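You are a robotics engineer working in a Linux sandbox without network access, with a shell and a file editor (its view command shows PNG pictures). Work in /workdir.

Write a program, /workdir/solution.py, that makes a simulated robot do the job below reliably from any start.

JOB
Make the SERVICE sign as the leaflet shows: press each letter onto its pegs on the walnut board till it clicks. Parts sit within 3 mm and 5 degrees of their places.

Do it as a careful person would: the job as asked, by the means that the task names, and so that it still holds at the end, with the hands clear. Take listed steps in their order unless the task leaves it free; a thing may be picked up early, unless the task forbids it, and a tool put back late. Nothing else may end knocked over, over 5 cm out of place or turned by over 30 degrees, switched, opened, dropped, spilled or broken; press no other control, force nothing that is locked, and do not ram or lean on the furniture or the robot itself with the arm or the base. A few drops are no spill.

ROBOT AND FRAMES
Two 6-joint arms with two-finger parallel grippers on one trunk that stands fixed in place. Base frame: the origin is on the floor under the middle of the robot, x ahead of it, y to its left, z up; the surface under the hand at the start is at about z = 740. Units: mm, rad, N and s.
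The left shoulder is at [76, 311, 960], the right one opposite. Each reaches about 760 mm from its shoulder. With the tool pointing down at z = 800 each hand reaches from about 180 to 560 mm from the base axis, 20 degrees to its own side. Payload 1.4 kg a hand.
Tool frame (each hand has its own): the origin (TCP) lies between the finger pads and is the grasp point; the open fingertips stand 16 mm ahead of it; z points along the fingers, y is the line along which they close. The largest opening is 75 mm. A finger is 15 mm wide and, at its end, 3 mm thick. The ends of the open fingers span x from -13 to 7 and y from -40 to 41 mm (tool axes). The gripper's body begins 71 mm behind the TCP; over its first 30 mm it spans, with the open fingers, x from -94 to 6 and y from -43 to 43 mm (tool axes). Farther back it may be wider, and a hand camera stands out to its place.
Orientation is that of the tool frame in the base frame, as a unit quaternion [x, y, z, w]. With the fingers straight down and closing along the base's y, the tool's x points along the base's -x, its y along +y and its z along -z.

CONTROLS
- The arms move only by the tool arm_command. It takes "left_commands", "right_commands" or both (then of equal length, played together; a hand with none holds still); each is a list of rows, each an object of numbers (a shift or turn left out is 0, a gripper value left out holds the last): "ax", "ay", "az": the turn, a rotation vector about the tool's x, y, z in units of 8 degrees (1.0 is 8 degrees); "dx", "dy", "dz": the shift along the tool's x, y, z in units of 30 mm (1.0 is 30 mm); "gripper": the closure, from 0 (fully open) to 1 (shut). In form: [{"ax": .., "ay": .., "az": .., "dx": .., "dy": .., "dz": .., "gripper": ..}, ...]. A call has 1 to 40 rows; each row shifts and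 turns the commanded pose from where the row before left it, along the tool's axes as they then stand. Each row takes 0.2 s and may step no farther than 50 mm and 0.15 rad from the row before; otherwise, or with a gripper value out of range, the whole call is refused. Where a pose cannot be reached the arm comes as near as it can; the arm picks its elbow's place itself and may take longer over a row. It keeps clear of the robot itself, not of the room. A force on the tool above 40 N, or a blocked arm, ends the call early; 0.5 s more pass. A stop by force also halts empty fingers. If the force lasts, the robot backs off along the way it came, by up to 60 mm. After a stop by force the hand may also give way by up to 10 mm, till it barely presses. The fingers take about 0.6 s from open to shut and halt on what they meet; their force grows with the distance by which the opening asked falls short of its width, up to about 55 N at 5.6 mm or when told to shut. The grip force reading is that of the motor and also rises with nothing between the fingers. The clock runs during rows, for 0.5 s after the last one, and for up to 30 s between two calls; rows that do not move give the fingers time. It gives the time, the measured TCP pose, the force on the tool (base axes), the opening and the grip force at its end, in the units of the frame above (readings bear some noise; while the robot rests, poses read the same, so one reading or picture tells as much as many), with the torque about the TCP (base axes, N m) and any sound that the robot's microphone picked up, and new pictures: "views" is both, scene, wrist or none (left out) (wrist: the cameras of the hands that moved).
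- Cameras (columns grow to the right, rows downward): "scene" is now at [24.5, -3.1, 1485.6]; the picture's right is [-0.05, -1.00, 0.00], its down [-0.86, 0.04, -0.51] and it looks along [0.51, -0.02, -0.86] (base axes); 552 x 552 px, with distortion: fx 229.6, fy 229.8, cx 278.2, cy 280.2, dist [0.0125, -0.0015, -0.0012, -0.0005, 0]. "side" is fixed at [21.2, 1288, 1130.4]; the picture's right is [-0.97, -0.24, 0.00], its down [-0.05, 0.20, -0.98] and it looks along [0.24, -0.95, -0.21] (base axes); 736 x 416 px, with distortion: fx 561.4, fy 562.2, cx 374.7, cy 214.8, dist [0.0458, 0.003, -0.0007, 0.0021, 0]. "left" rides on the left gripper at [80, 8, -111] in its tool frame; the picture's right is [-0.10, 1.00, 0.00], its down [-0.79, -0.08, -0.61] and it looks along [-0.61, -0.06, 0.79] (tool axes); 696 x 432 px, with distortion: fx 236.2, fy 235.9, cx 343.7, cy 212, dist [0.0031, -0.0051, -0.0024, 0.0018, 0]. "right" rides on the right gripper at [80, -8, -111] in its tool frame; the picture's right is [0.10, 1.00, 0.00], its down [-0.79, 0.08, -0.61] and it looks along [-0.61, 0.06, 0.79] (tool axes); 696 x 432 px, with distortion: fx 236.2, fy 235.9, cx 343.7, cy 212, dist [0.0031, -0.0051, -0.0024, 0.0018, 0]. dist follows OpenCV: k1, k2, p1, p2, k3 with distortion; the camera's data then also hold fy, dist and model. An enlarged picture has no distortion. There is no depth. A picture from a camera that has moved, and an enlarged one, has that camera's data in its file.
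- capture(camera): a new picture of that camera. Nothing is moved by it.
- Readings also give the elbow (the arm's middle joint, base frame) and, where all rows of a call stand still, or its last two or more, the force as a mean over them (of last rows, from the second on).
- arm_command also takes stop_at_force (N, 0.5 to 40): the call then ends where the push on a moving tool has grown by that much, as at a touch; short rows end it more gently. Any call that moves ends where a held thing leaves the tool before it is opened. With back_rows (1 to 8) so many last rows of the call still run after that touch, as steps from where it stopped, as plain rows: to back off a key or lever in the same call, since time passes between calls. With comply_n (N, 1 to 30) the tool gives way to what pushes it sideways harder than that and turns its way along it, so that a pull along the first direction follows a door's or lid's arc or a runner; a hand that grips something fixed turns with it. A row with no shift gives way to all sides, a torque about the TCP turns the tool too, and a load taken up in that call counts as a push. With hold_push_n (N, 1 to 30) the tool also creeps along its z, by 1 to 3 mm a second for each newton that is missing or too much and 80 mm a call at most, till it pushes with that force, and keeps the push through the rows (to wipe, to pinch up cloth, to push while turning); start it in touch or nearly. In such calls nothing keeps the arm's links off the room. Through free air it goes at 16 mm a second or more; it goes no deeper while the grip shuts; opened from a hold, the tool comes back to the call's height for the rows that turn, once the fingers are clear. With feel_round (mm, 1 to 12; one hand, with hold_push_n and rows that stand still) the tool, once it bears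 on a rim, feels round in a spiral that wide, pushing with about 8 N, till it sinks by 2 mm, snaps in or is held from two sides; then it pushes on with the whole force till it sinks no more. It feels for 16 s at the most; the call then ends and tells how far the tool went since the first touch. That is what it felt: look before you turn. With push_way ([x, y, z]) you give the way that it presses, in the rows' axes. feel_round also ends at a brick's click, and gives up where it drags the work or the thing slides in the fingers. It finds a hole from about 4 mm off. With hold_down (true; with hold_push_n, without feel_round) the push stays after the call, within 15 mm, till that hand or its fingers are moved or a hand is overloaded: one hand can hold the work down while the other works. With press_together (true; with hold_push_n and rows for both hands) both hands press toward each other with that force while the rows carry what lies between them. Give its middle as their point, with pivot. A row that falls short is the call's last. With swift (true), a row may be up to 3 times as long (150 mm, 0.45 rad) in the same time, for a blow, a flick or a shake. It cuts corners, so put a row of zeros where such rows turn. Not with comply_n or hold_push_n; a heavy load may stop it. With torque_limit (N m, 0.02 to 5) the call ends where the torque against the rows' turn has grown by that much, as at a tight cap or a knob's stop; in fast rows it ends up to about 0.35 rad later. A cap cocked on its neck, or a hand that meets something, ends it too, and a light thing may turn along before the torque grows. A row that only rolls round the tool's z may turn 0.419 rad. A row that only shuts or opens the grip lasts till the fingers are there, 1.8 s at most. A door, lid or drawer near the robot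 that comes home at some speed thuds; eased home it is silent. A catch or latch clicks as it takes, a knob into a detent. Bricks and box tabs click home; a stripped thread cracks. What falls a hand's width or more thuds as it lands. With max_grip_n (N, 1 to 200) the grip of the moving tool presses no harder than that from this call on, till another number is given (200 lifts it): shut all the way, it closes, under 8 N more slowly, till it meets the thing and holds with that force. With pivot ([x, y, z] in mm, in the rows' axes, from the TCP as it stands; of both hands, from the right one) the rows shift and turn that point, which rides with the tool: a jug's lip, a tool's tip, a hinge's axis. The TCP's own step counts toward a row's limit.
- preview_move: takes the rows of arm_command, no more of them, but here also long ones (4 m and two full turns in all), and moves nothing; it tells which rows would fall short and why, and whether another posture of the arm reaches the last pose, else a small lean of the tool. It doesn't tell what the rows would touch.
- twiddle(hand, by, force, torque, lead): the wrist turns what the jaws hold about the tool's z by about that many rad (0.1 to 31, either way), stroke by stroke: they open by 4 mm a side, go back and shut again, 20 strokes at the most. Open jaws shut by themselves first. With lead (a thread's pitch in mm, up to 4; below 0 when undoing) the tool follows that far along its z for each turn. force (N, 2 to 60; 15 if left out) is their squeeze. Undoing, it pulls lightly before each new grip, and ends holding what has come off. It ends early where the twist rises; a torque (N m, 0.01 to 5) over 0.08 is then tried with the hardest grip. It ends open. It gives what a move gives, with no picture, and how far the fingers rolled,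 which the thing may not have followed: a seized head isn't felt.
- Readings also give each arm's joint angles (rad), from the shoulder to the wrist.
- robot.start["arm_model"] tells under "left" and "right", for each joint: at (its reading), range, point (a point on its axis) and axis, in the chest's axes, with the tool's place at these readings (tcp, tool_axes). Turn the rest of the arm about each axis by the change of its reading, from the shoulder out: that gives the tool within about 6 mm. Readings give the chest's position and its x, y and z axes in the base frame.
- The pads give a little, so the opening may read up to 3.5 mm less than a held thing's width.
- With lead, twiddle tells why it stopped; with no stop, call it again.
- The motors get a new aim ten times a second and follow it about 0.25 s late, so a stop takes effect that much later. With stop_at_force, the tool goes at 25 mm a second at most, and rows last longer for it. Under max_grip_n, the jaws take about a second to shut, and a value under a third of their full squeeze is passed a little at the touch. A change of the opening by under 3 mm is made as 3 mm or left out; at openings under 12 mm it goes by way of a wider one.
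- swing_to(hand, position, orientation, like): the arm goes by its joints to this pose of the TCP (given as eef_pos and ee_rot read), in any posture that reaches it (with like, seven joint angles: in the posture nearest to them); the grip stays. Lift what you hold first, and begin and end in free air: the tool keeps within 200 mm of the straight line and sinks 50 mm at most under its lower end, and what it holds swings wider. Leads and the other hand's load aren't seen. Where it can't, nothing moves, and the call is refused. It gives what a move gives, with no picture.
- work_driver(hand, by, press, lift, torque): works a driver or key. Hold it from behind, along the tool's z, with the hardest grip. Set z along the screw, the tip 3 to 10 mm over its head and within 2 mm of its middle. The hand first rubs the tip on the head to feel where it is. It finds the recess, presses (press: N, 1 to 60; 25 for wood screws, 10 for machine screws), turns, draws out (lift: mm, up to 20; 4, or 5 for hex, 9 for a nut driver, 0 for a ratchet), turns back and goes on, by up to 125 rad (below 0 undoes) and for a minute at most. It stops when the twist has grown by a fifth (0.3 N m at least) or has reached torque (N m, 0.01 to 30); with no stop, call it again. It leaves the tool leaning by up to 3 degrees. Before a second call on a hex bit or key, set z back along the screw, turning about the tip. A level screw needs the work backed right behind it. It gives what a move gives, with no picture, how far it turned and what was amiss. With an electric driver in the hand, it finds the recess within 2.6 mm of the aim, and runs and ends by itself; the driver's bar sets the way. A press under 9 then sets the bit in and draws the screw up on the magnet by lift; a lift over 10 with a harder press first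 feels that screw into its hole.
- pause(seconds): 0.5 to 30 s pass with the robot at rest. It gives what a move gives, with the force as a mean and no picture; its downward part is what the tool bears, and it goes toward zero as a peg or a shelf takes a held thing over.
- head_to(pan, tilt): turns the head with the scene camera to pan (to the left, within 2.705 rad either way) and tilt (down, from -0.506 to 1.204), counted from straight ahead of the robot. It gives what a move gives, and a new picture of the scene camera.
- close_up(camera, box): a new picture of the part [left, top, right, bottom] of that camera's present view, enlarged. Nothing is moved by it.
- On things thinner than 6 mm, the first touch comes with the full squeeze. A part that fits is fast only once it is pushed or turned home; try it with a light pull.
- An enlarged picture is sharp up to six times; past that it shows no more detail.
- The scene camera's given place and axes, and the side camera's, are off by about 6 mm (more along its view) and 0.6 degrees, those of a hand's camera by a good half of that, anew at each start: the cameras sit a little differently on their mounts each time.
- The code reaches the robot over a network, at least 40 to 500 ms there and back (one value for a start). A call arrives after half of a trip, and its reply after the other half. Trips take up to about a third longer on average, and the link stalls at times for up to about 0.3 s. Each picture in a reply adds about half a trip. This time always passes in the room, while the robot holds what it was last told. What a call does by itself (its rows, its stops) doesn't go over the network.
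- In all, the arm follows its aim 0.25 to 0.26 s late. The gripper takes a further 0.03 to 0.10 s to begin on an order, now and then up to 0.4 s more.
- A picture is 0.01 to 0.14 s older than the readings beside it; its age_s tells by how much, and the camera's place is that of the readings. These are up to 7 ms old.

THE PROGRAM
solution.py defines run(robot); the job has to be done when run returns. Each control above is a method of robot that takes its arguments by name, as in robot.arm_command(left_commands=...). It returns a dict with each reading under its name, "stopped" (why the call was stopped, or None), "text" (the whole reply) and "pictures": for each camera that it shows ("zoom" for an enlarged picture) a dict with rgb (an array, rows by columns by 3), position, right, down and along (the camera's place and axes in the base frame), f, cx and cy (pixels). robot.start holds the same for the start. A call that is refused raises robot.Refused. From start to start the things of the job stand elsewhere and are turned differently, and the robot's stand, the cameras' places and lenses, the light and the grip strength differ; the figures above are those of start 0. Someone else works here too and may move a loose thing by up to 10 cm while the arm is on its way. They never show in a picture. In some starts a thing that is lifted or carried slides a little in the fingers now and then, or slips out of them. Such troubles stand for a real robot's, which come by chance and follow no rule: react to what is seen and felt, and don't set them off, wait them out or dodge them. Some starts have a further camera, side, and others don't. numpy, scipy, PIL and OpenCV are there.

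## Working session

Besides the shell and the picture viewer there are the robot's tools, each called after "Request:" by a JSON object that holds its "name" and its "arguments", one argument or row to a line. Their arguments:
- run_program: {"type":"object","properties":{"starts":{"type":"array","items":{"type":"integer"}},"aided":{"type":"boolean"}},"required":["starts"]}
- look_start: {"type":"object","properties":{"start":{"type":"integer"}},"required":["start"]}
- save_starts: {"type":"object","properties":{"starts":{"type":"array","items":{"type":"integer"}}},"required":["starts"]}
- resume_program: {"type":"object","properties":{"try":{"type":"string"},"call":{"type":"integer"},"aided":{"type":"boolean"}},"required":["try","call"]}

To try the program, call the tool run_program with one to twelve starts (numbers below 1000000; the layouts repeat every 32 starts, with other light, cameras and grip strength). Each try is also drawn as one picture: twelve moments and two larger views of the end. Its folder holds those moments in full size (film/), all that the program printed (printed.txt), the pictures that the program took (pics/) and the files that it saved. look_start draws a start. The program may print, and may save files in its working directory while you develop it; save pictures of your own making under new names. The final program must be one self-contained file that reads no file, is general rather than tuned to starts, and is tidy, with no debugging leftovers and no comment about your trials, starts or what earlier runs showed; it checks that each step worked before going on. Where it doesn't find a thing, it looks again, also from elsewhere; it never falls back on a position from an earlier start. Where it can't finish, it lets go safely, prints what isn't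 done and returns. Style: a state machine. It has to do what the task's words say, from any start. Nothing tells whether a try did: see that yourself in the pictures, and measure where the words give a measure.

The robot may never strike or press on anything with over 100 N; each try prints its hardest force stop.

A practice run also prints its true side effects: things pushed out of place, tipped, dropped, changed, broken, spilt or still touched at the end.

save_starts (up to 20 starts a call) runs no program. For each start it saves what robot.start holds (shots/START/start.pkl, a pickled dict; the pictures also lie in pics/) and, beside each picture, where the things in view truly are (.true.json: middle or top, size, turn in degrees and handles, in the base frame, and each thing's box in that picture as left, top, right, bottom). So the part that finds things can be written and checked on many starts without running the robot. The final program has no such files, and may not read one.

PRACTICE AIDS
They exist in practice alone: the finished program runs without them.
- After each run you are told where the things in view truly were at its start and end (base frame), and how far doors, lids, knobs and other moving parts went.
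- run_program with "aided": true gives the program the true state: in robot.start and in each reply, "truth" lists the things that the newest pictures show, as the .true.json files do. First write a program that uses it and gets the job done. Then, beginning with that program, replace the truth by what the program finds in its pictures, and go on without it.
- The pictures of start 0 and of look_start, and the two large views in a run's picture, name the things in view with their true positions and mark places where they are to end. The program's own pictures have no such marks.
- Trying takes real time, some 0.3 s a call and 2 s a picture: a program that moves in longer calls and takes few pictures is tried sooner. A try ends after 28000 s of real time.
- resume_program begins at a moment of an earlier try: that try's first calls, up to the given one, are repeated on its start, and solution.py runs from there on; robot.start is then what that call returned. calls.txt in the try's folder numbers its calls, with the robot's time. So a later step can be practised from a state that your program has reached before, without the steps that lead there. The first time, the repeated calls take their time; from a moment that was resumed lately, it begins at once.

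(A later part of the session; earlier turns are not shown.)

View /workdir/view/a.png

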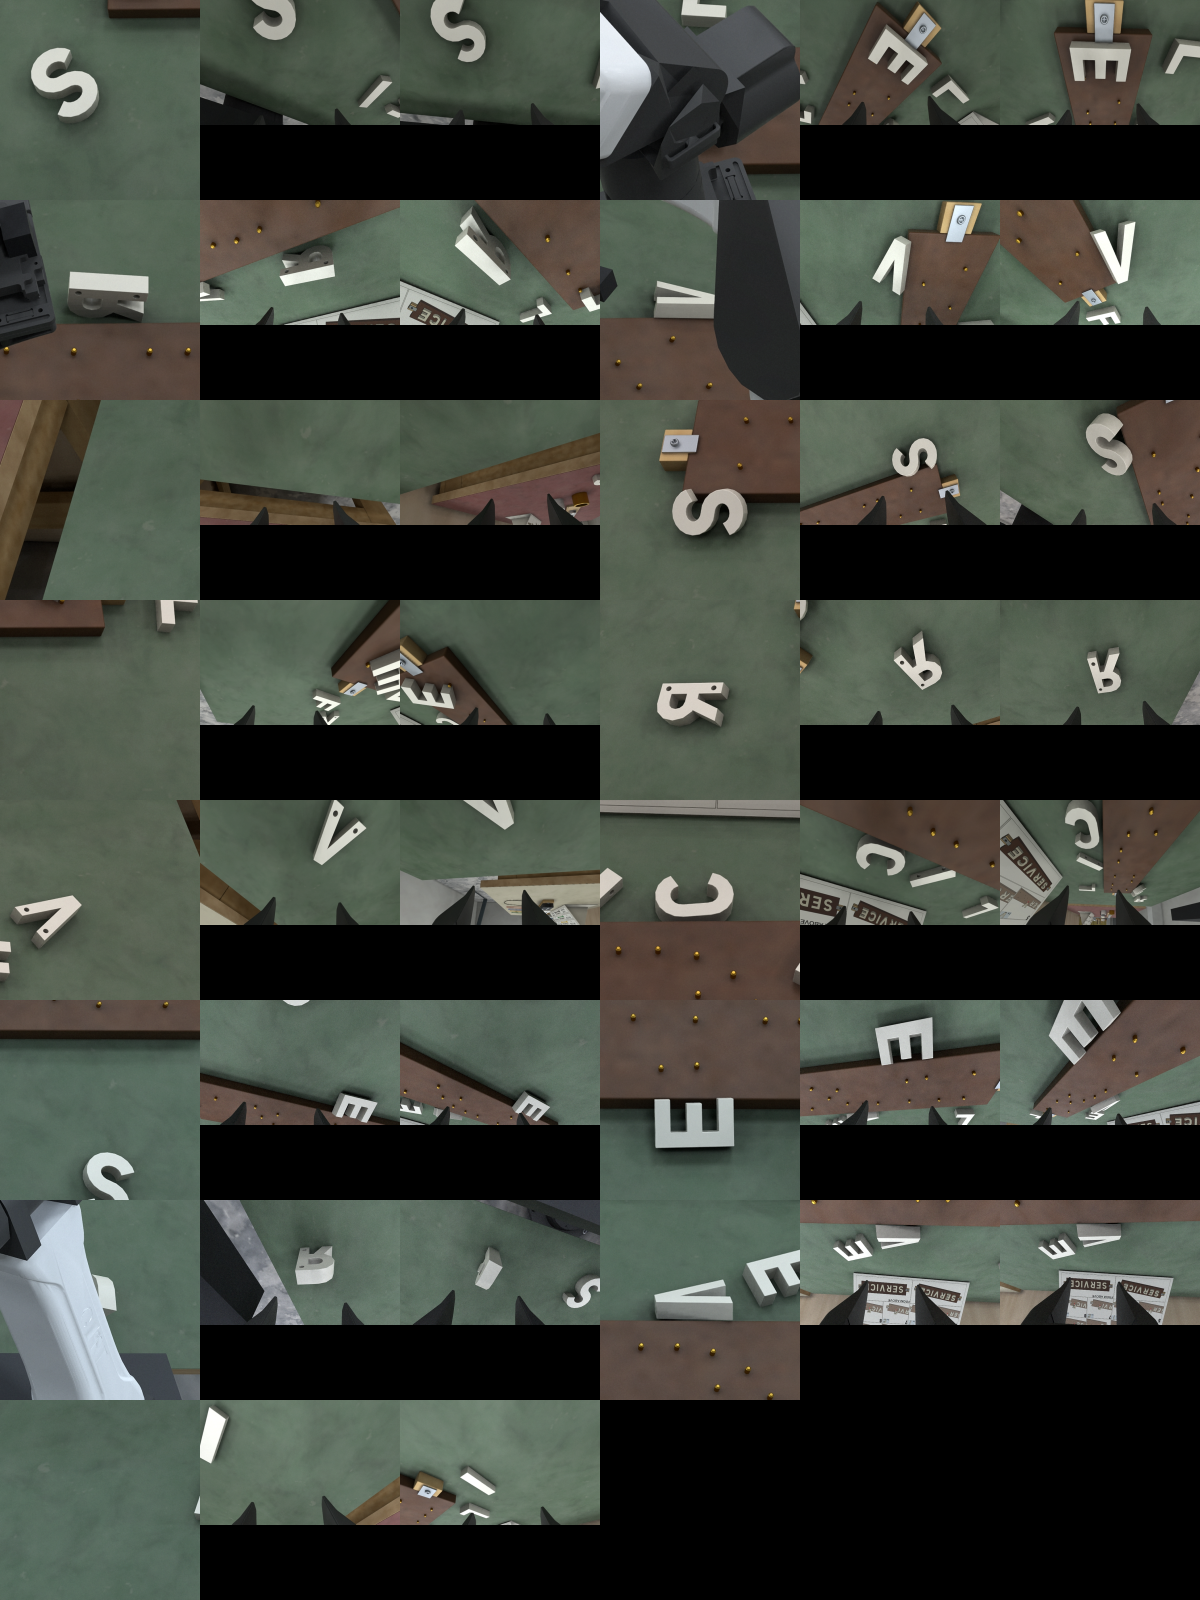

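```bash
cd /workdir; ls; wc -l src/*; cat dev/build.sh; cat src/p1_geom.py src/p2_parts.py
```

```text
__pycache__
ba0.pkl
d0
data0.pkl
dev
fits0.pkl
pics
runs
shapeV.pkl
shape_out.pkl
shots
solution.py
src
src_023
src_028
src_032
start0
view
  109 src/p1_geom.py
  129 src/p2_parts.py
   48 src/p3_kin.py
  154 src/p4_view.py
  296 src/p5_find.py
  235 src/p6_arm.py
  329 src/p7_plan.py
  532 src/p8_job.py
 1832 total
#!/bin/sh
cd /workdir; cat src/p*.py "$@" > solution.py; python3 -m py_compile solution.py && wc -l solution.py
"""Make the SERVICE sign: press the seven letters onto their pegs, from left to right.

The head camera maps the table. Each letter is then measured with a hand camera, gripped, carried
over its pegs, lined up with the board in one picture, pressed home and inspected. A letter that
no arm can take straight to its place is set down in between; one that lies on its side is
turned over first. Lengths are in mm and angles in rad, unless they pass through radians().
"""
from collections import Counter
from copy import copy
from dataclasses import dataclass, replace
from itertools import islice, product

import cv2
import numpy as np
from numpy import radians
from scipy.ndimage import gaussian_filter1d
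from scipy.spatial.transform import Rotation

TABLE_Z = 740.0
DOWN = np.diag([-1.0, 1.0, -1.0])
SIDES = {'left': 1, 'right': -1}


class Setback(Exception):
    """A step did not work out as it should."""


# ---------------------------------------------------------------- rigid motions

def pose(rotation=np.eye(3), position=(0, 0, 0)):
    rotation, position = np.asarray(rotation), np.asarray(position)
    out = np.zeros(np.broadcast_shapes(rotation.shape[:-2], position.shape[:-1]) + (4, 4))
    out[..., :3, :3], out[..., :3, 3], out[..., 3, 3] = rotation, position, 1
    return out


def shift(x=0, y=0, z=0):
    return pose(position=(x, y, z))


def raised(frame, height):
    return shift(z=height) @ frame


def about(axis, angle):
    """Rotation matrices about the x, y or z axis (0, 1, 2)."""
    i, j = (axis + 1) % 3, (axis + 2) % 3
    out = np.zeros(np.shape(angle) + (3, 3))
    out[..., axis, axis] = 1
    out[..., i, i] = out[..., j, j] = np.cos(angle)
    out[..., j, i], out[..., i, j] = np.sin(angle), -np.sin(angle)
    return out


def turn(vector):
    return cv2.Rodrigues(np.asarray(vector, float))[0]


def turn_vector(rotation):
    return Rotation.from_matrix(rotation).as_rotvec()


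def inverse(frame):
    back = np.swapaxes(frame[..., :3, :3], -1, -2)
    return pose(back, -(back @ frame[..., :3, 3:])[..., 0])


def apply(frame, points):
    return points @ np.swapaxes(frame[..., :3, :3], -1, -2) + frame[..., None, :3, 3]


def nudge(frame, step):
    """The frame moved by a shift and a turn, both in its own axes."""
    return frame @ pose(turn(step[3:]), step[:3])


def offset(frame, other):
    """The step for which nudge(frame, step) is the other frame."""
    between = inverse(frame) @ other
    return np.r_[between[:3, 3], turn_vector(between[:3, :3])]


def distance(frame, other):
    step = offset(frame, other)
    return np.linalg.norm(step[:3]), np.linalg.norm(step[3:])


def yaw_of(frame):
    return np.arctan2(frame[1, 0] - frame[0, 1], frame[0, 0] + frame[1, 1])


def tilt_of(frame):
    return np.arccos(np.clip(frame[2, 2], -1, 1))


def level(frame, height):
    return pose(about(2, yaw_of(frame)), (frame[0, 3], frame[1, 3], height))


def unit(vectors):
    return vectors / np.maximum(np.linalg.norm(vectors, axis=-1, keepdims=True), 1e-9)


def lattice(xs, ys):
    """Points of the plane z = 0, in rows of equal y."""
    x, y = np.meshgrid(xs, ys)
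    return np.stack([x, y, np.zeros_like(x)], -1)


# ---------------------------------------------------------------- the parts

def arc(centre, radii, first, last, facets):
    angles = radians(np.linspace(first, last, facets + 1))
    return np.c_[np.cos(angles), np.sin(angles)] * radii + centre


def stroke(middle, width=14):
    """Outline of a pen stroke along a middle line."""
    steps = unit(np.diff(middle, axis=0))
    along = unit(np.vstack([steps[0], steps[:-1] + steps[1:], steps[-1]]))
    side = np.c_[along[:, 1], -along[:, 0]] * width / 2
    return np.vstack([middle + side, (middle - side)[::-1]])


def edge_samples(ring, spacing):
    """Points, tangents and outward normals along an anticlockwise ring."""
    points, tangents = [], []
    ring = np.c_[ring, np.zeros(len(ring))]
    for a, b in zip(ring, np.roll(ring, -1, 0)):
        length = np.linalg.norm(b - a)
        count = max(1, int(length / spacing))
        points.append(a + np.outer((np.arange(count) + 0.5) / count, b - a))
        tangents.append(np.tile((b - a) / length, (count, 1)))
    points, tangents = np.vstack(points), np.vstack(tangents)
    return points, tangents, np.cross(tangents, (0, 0, 1))


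BRIGHT, WALNUT, BRASS, DARK = range(4)


@dataclass
class Edges:
    """Points on a thing's edges; across each, one picture channel falls from inside to outside."""
    points: np.ndarray
    tangents: np.ndarray
    normals: np.ndarray
    channels: np.ndarray

    @staticmethod
    def of(points, tangents, normals, channel):
        return Edges(points, tangents, normals, np.full(len(points), channel))

    @staticmethod
    def join(parts):
        return Edges(*(np.concatenate(field) for field in zip(*(vars(p).values() for p in parts))))

    def __getitem__(self, keep):
        return Edges(*(field[keep] for field in vars(self).values()))

    def moved(self, frame):
        back = frame[:3, :3].T
        return Edges(apply(frame, self.points), self.tangents @ back, self.normals @ back, self.channels)


class Shape:
    """A letter as a prism. Its frame is in the middle of its face, x along the text, z out of the face."""
    CELL, HALF = 0.25, 64

    def __init__(self, rings, thickness=19.0):
        rings = [np.array(ring, float) for ring in rings]
        self.thickness = thickness
        self.half = np.r_[np.abs(rings[0]).max(0), thickness / 2]
        self.rim = Edges.join([Edges.of(*edge_samples(ring, 2.5), BRIGHT) for ring in rings])
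        self.corners = (np.array(list(np.ndindex(3, 3, 2))) - 1) * self.half * (1, 1, 2)
        self.mask = np.zeros((int(2 * self.HALF / self.CELL) + 1,) * 2, np.uint8)
        cv2.fillPoly(self.mask, [np.int32((ring + self.HALF) / self.CELL * 16) for ring in rings], 1, shift=4)

    def covers(self, points):
        cell = np.clip(np.rint((points[..., :2] + self.HALF) / self.CELL).astype(int), 0, len(self.mask) - 1)
        return self.mask[cell[..., 1], cell[..., 0]] > 0

    def hides(self, points, eye):
        """Whether the prism stands between these points and the eye, all in its frame."""
        heights = np.linspace(-self.thickness + 1, 0, 8)[:, None]
        share = (heights - points[:, 2]) / np.maximum(eye[2] - points[:, 2], 1e-3)
        passes = points + share[..., None] * (eye - points)
        return (self.covers(passes) & (share > 0) & (share < 1)).any(0)

    def edges(self, eye):
        """The rim of the face and the foot of the walls that the eye sees; not those of a mere sliver of wall."""
        foot = self.rim.moved(shift(z=-self.thickness))
        facing = (unit(eye - foot.points) * foot.normals).sum(1)
        foot, rim = foot[facing > 0.11], self.rim[np.abs(facing - 0.06) > 0.05]
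        return Edges.join([rim, foot[~self.hides(foot.points + 0.4 * foot.normals, eye)]])


S_HALF = arc((0, 14.5), (17, 14.5), 20, 270, 14)
C_HALF = arc((0, 12), (17.5, 17), 15, 180, 8)
SHAPES = {
    'S': Shape([stroke(np.vstack([S_HALF, -S_HALF[-2::-1]]))]),
    'E': Shape([[(-22, -36), (22, -36), (22, -22), (-8, -22), (-8, -7), (18, -7), (18, 7), (-8, 7), (-8, 22),
                 (22, 22), (22, 36), (-22, 36)]]),
    'R': Shape([[(-24.5, -36), (-10.5, -36), (-10.5, -10), (-3.7, -10), (9, -36), (24.5, -36), (10.9, -8),
                 (20, 1.5), (22.9, 13), (20, 24.5), (12, 33), (1.5, 36), (-24.5, 36)],
                [(-10.5, 4), (-10.5, 22), *arc((-0.3, 13), (8.7, 9), 90, -90, 6)]]),
    'V': Shape([[(-8.5, -36), (8.5, -36), (27, 36), (12.5, 36), (0, -11.5), (-12.5, 36), (-27, 36)]]),
    'I': Shape([[(-7, -36), (7, -36), (7, 36), (-7, 36)]]),
    'C': Shape([stroke(np.vstack([C_HALF, C_HALF[::-1] * (1, -1)]))]),
    'F': Shape([[(-22, -36), (-8, -36), (-8, -7), (18, -7), (18, 7), (-8, 7), (-8, 22), (22, 22), (22, 36),
                 (-22, 36)]]),
    'L': Shape([[(-21, -36), (21, -36), (21, -22), (-7, -22), (-7, 36), (-21, 36)]]),
    'lying I': Shape([[(-9.5, -36), (9.5, -36), (9.5, 36), (-9.5, 36)]], 14.0),
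}
SYMMETRIC = ('S', 'I')  # these look and fit the same after half a turn

# The board's frame is in the middle of its top, x along the text. Each place: letter, its middle, its pegs.
BOARD_HALF = np.array([234.7, 59.75, 10.35])
BOARD_Z = TABLE_Z + 2 * BOARD_HALF[2]
SEAT_HEIGHT = 20.3  # of the face of a letter that is home; one that only rests on its pegs is CATCH higher
CATCH = 1.2
PLACES = [
    ('S', -177.3, [(-177.3, 29), (-177.3, -29)]),
    ('E', -114.2, [(-129.2, 29), (-102.2, -29)]),
    ('R', -50.75, [(-68.25, 27), (-68.25, -26)]),
    ('V', 17.55, [(0.3, 26), (34.8, 26)]),
    ('I', 68.5, [(68.5, 20), (68.5, -20)]),
    ('C', 117.0, [(99.5, 0), (117.0, -29)]),
    ('E', 179.15, [(164.15, 29), (191.15, -29)]),
]
PEG_HEIGHT = 8.0
PEG_RINGS = np.array([(2.4, 6.15), (1.7, 7.4)])  # radius and height at the foot and the top of a peg's cap
BOARD_BOXES = [((0, 0, -BOARD_HALF[2]), BOARD_HALF),  # middles and half sizes: the board, its clamps, its pegs
               *(((end * (BOARD_HALF[0] + 12), 0, 0), (24, 22, 9)) for end in (-1, 1)),
               *(((x, y, 0), (2.4, 2.4, PEG_HEIGHT)) for place in PLACES for x, y in place[2])]
LEAFLET_HALF, LEAFLET_LEAN = np.array([30.0, 215.0, 155.0]), radians(30)
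STAND = (shift(42, 0, 826), np.array([127.0, 444.0, 35.0]))  # the robot's own base plate
```

```bash
cd /workdir; cat src/p3_kin.py src/p4_view.py
```

```text
# ---------------------------------------------------------------- arm geometry

class Kinematics:
    """Six joints: base yaw, shoulder, elbow, wrist pitch, wrist yaw and roll. All calls take arrays of poses."""

    def __init__(self, start, side):
        model = start['arm_model'][side]
        points = np.array(model['point']) + start['chest position']
        at, ranges, mirror = np.array(model['at']), np.array(model['range']), -SIDES[side]
        self.base = np.r_[points[0, :2], points[1, 2]]
        self.shoulder = np.linalg.norm(points[1] - self.base)
        upper, fore = points[3] - points[1], points[4] - points[3]
        self.upper, self.fore = np.linalg.norm(upper), np.linalg.norm(fore)
        self.crook = at[3] - np.arccos(upper @ fore / self.upper / self.fore)
        axis = unit(np.array(model['axis'][5]))
        wrist = points[5] + axis * ((points[4] - points[5]) @ axis)
        self.link = np.linalg.norm(wrist - points[4])
        self.tool = np.array(model['tool_axes']) @ (np.array(model['tcp']) + start['chest position'] - wrist)
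        self.limits = np.sort([mirror * ranges[0], ranges[1], ranges[3], ranges[4], ranges[5] - np.pi / 2, ranges[6]])

    def chain(self, q):
        """Elbow, wrist pitch joint, and the frame of the link after it."""
        swing = about(2, q[..., 0])
        link = swing @ about(1, q[..., 1:4].sum(-1))
        elbow = self.base + self.shoulder * swing[..., 0] + self.upper * (swing @ about(1, q[..., 1]))[..., 2]
        joint = elbow + self.fore * (swing @ about(1, q[..., 1] + q[..., 2] - self.crook))[..., 2]
        return elbow, joint, pose(link, joint + self.link * link[..., 2])

    def forward(self, q):
        return self.chain(q)[2] @ pose(about(0, q[..., 4]) @ about(2, q[..., 5])) @ shift(*self.tool)

    def joints(self, tool):
        """Joint angles for tool poses, and how far the wrist stays inside the arm's full stretch."""
        wrist = tool[..., :3, 3] - tool[..., :3, :3] @ self.tool - self.base
        yaw = np.arctan2(wrist[..., 1], wrist[..., 0])
        local = about(2, -yaw) @ tool[..., :3, :3]
        pitch = np.arctan2(local[..., 0, 2], local[..., 2, 2]) % (2 * np.pi)
        out = np.hypot(wrist[..., 0], wrist[..., 1]) - self.shoulder - self.link * np.sin(pitch)
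        up = wrist[..., 2] - self.link * np.cos(pitch)
        span = np.hypot(out, up)
        bend = np.arccos(np.clip((span ** 2 - self.upper ** 2 - self.fore ** 2) / (2 * self.upper * self.fore), -1, 1))
        shoulder = np.arctan2(out, up) - np.arctan2(self.fore * np.sin(bend), self.upper + self.fore * np.cos(bend))
        elbow = bend + self.crook
        q = np.stack([yaw, shoulder, elbow, pitch - shoulder - elbow, -np.arcsin(np.clip(local[..., 1, 2], -1, 1)),
                      np.arctan2(local[..., 1, 0], local[..., 1, 1])], -1)
        return q, self.upper + self.fore - span


# ---------------------------------------------------------------- measuring in pictures

class View:
    """One picture with its camera."""

    def __init__(self, picture):
        self.rgb = np.asarray(picture['rgb'], np.float32)
        self.size = np.array(self.rgb.shape[1::-1])
        self.focal = np.array([picture['f'], picture.get('fy', picture['f'])])
        self.centre = np.array([picture['cx'], picture['cy']])
        self.lens = picture.get('dist', np.zeros(5))
        axes = np.array([picture['right'], picture['down'], picture['along']]).T
        self.pose = pose(Rotation.from_matrix(axes).as_matrix(), picture['position'])
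        red, green, blue = cv2.GaussianBlur(self.rgb, (0, 0), 0.6).transpose(2, 0, 1)
        grey = self.rgb @ np.float32([0.5, 0.35, 0.15])
        self.channels = np.dstack([0.2 * np.sqrt(grey + 4), 2 * np.log((red + 6) / (green + 6)),
                                   (green - 1.2 * blue) / 60, -np.log(grey + 20)])
        self.hidden = np.zeros(grey.shape, np.float32)

    def pixels(self, points):
        """Pixels of points that are given in the camera's frame."""
        x, y = np.moveaxis(points[..., :2] / np.maximum(points[..., 2:], 1), -1, 0)
        k1, k2, p1, p2, k3 = self.lens
        r = np.minimum(x * x + y * y, 4)
        gain = 1 + r * (k1 + r * (k2 + r * k3))
        bent = [x * gain + 2 * p1 * x * y + p2 * (r + 2 * x * x), y * gain + p1 * (r + 2 * y * y) + 2 * p2 * x * y]
        return np.stack(bent, -1) * self.focal + self.centre

    def margin(self, pixels):
        return np.minimum(pixels, self.size - 1 - pixels).min(-1)

    def sample(self, image, pixels):
        flat = np.float32(pixels).reshape(len(pixels), -1, 2)
        values = cv2.remap(image, flat, None, cv2.INTER_LINEAR, borderMode=cv2.BORDER_REPLICATE)
        return values.reshape(pixels.shape[:-1] + image.shape[2:])

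    def hide(self, corners):
        """Ignore from now on what lies behind this convex body, given in the camera's frame."""
        hull = cv2.convexHull(np.int32(self.pixels(corners)))
        cv2.fillConvexPoly(self.hidden, hull, 1)
        cv2.polylines(self.hidden, [hull], True, 1, 7)

    def without(self, letters):
        """A copy of the view in which these letters are ignored."""
        view = copy(self)
        view.hidden = self.hidden.copy()
        for letter in letters:
            view.hide(apply(inverse(self.pose) @ letter.frame, letter.shape.corners))
        return view

    def shows(self, pixels):
        return (self.margin(pixels) > 4) & (self.sample(self.hidden, pixels) < 0.5)

    def box(self, points, border):
        """The part of the picture that holds these points, for a close-up; None if they are out of view."""
        pixels = self.pixels(points)
        low, high = np.maximum(pixels.min(0) - border, 0), np.minimum(pixels.max(0) + border, self.size)
        return [int(v) for v in (*low, *high)] if (high - low).min() > 20 else None

    def project(self, frame, edges):
        """Pixels of the edge points of a thing at this frame, and their outward directions in the picture."""
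        pixels = self.pixels(apply(frame, edges.points))
        along = unit(self.pixels(apply(frame, edges.points + 0.2 * edges.tangents)) - pixels)
        across = along[:, ::-1] * (1, -1)
        outward = self.pixels(apply(frame, edges.points + 0.2 * edges.normals)) - pixels
        return pixels, across * np.sign((outward * across).sum(1, keepdims=True))

    def profiles(self, edges, pixels, across, steps):
        """Each edge's own channel at these steps across it."""
        values = self.sample(self.channels, pixels[..., None, :] + across[..., None, :] * steps[:, None])
        return values[np.arange(len(values)), ..., edges.channels]

    def seek(self, frame, edges, reach):
        """For each edge point: how many pixels outward the edge lies, and how strong it is (0 if not seen)."""
        pixels, across = self.project(frame, edges)
        along = across[:, ::-1] * (1, -1)
        steps = np.arange(-np.ceil(reach) - 3, np.ceil(reach) + 3.1, 0.5)
        profile = np.mean([self.profiles(edges, pixels + k * along, across, steps) for k in (-1.2, 0, 1.2)], 0)
        fall = -2 * gaussian_filter1d(profile, 1.6, axis=1, order=1)
        rows = np.arange(len(fall))
        peak = 6 + np.argmax((fall * (1 - 0.3 * (steps / (reach + 1)) ** 2))[:, 6:-6], 1)
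        before, top, after = (fall[rows, peak + k] for k in (-1, 0, 1))
        found = steps[peak] + 0.25 * np.clip((before - after) / np.minimum(before - 2 * top + after, -1e-9), -2, 2)
        sound = (np.abs(found) < reach + 0.5) & (top > 0.015)
        return pixels, across, found, top * sound


@dataclass
class Fit:
    frame: np.ndarray
    information: np.ndarray
    share: float


def slide(view, frame, edges, steps, blur, count=1):
    """Of these small steps of the thing, those few that put most of its edges on edges in the picture."""
    edges = edges[view.shows(view.pixels(apply(frame, edges.points)))]
    if len(edges.points) < 12:
        return [frame]
    edges = edges[::1 + len(edges.points) // 150]
    pivot = shift(*edges.points.mean(0))
    frames = frame @ pivot @ pose(Rotation.from_rotvec(steps[:, 3:]).as_matrix(), steps[:, :3]) @ inverse(pivot)
    width = blur * view.focal[0] / np.maximum(apply(frame, edges.points)[:, 2], 50)
    across = view.project(frame, edges)[1] * np.maximum(width, 1)[:, None]
    scores = []
    for some in np.array_split(frames, 1 + len(frames) // 4000):
        pixels = view.pixels(apply(some, edges.points)).swapaxes(0, 1)
        sides = view.profiles(edges, pixels, across[:, None], np.array([-1.0, 1.0]))
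        scores.extend((np.clip(sides[..., 0] - sides[..., 1], -0.25, 0.5) * view.shows(pixels)).mean(0))
    scores, best = np.array(scores), []
    for _ in range(count):
        best.append(scores.argmax())
        scores[np.linalg.norm((steps - steps[best[-1]]) * (1, 1, 1, 30, 30, 30), axis=1) < 2 * blur] = -1
    return frames[best]


def grid_steps(x=None, y=None, z=None, roll=None, pitch=None, yaw=None):
    """All combinations of steps; each range is given as (largest, spacing)."""
    axes = [np.arange(-r[0], r[0] + r[1] / 2, r[1]) if r else [0.0] for r in (x, y, z, roll, pitch, yaw)]
    return np.stack(np.meshgrid(*axes), -1).reshape(-1, 6)


def fit(view, frame, model, spread, reach=3.0, expected=None):
    """Refine the frame of a thing in the camera's frame by its edges.

    model gives the edges that show from an eye point; spread is how far the frame may plausibly be
    from the expected one, along and about its own axes; reach is how far off its edges may be, in mm.
    """
    expected = frame if expected is None else expected
    prior = np.diag(np.asarray(spread, float) ** -2)
    probes = np.diag([0.01] * 3 + [1e-4] * 3)
    information, share = np.zeros((6, 6)), 0.0
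    for narrowing in (1, 0.6, 0.3, 0, 0):
        edges = model(inverse(frame)[:3, 3])
        edges = edges[view.shows(view.pixels(apply(frame, edges.points)))]
        if len(edges.points) < 12:
            return Fit(frame, np.zeros((6, 6)), 0.0)
        scale = view.focal[0] / np.median(apply(frame, edges.points)[:, 2])
        grain = max(0.35, 0.13 * scale)
        span = max(4 * grain, narrowing * reach * scale)
        pixels, across, found, strength = view.seek(frame, edges, span)
        slopes = np.stack([((view.pixels(apply(nudge(frame, p), edges.points)) - pixels) * across).sum(1) / p.sum()
                           for p in probes], 1)
        trust = np.minimum(strength / 0.08, 1) ** 2 / grain ** 2 / max(1, len(found) / 30)
        pull, step = offset(frame, expected), np.zeros(6)
        for tolerance in np.linspace(span, max(0.2 * span, 2.5 * grain), 6):
            weights = trust / (1 + ((found - slopes @ step) / tolerance) ** 2) ** 2
            information = slopes.T @ (slopes * weights[:, None])
            step = np.linalg.solve(information + prior, slopes.T @ (weights * found) + prior @ pull)
        frame = nudge(frame, step)
        share = np.mean((strength > 0) & (np.abs(found - slopes @ step) < 2 * grain))
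    return Fit(frame, information, share)
```

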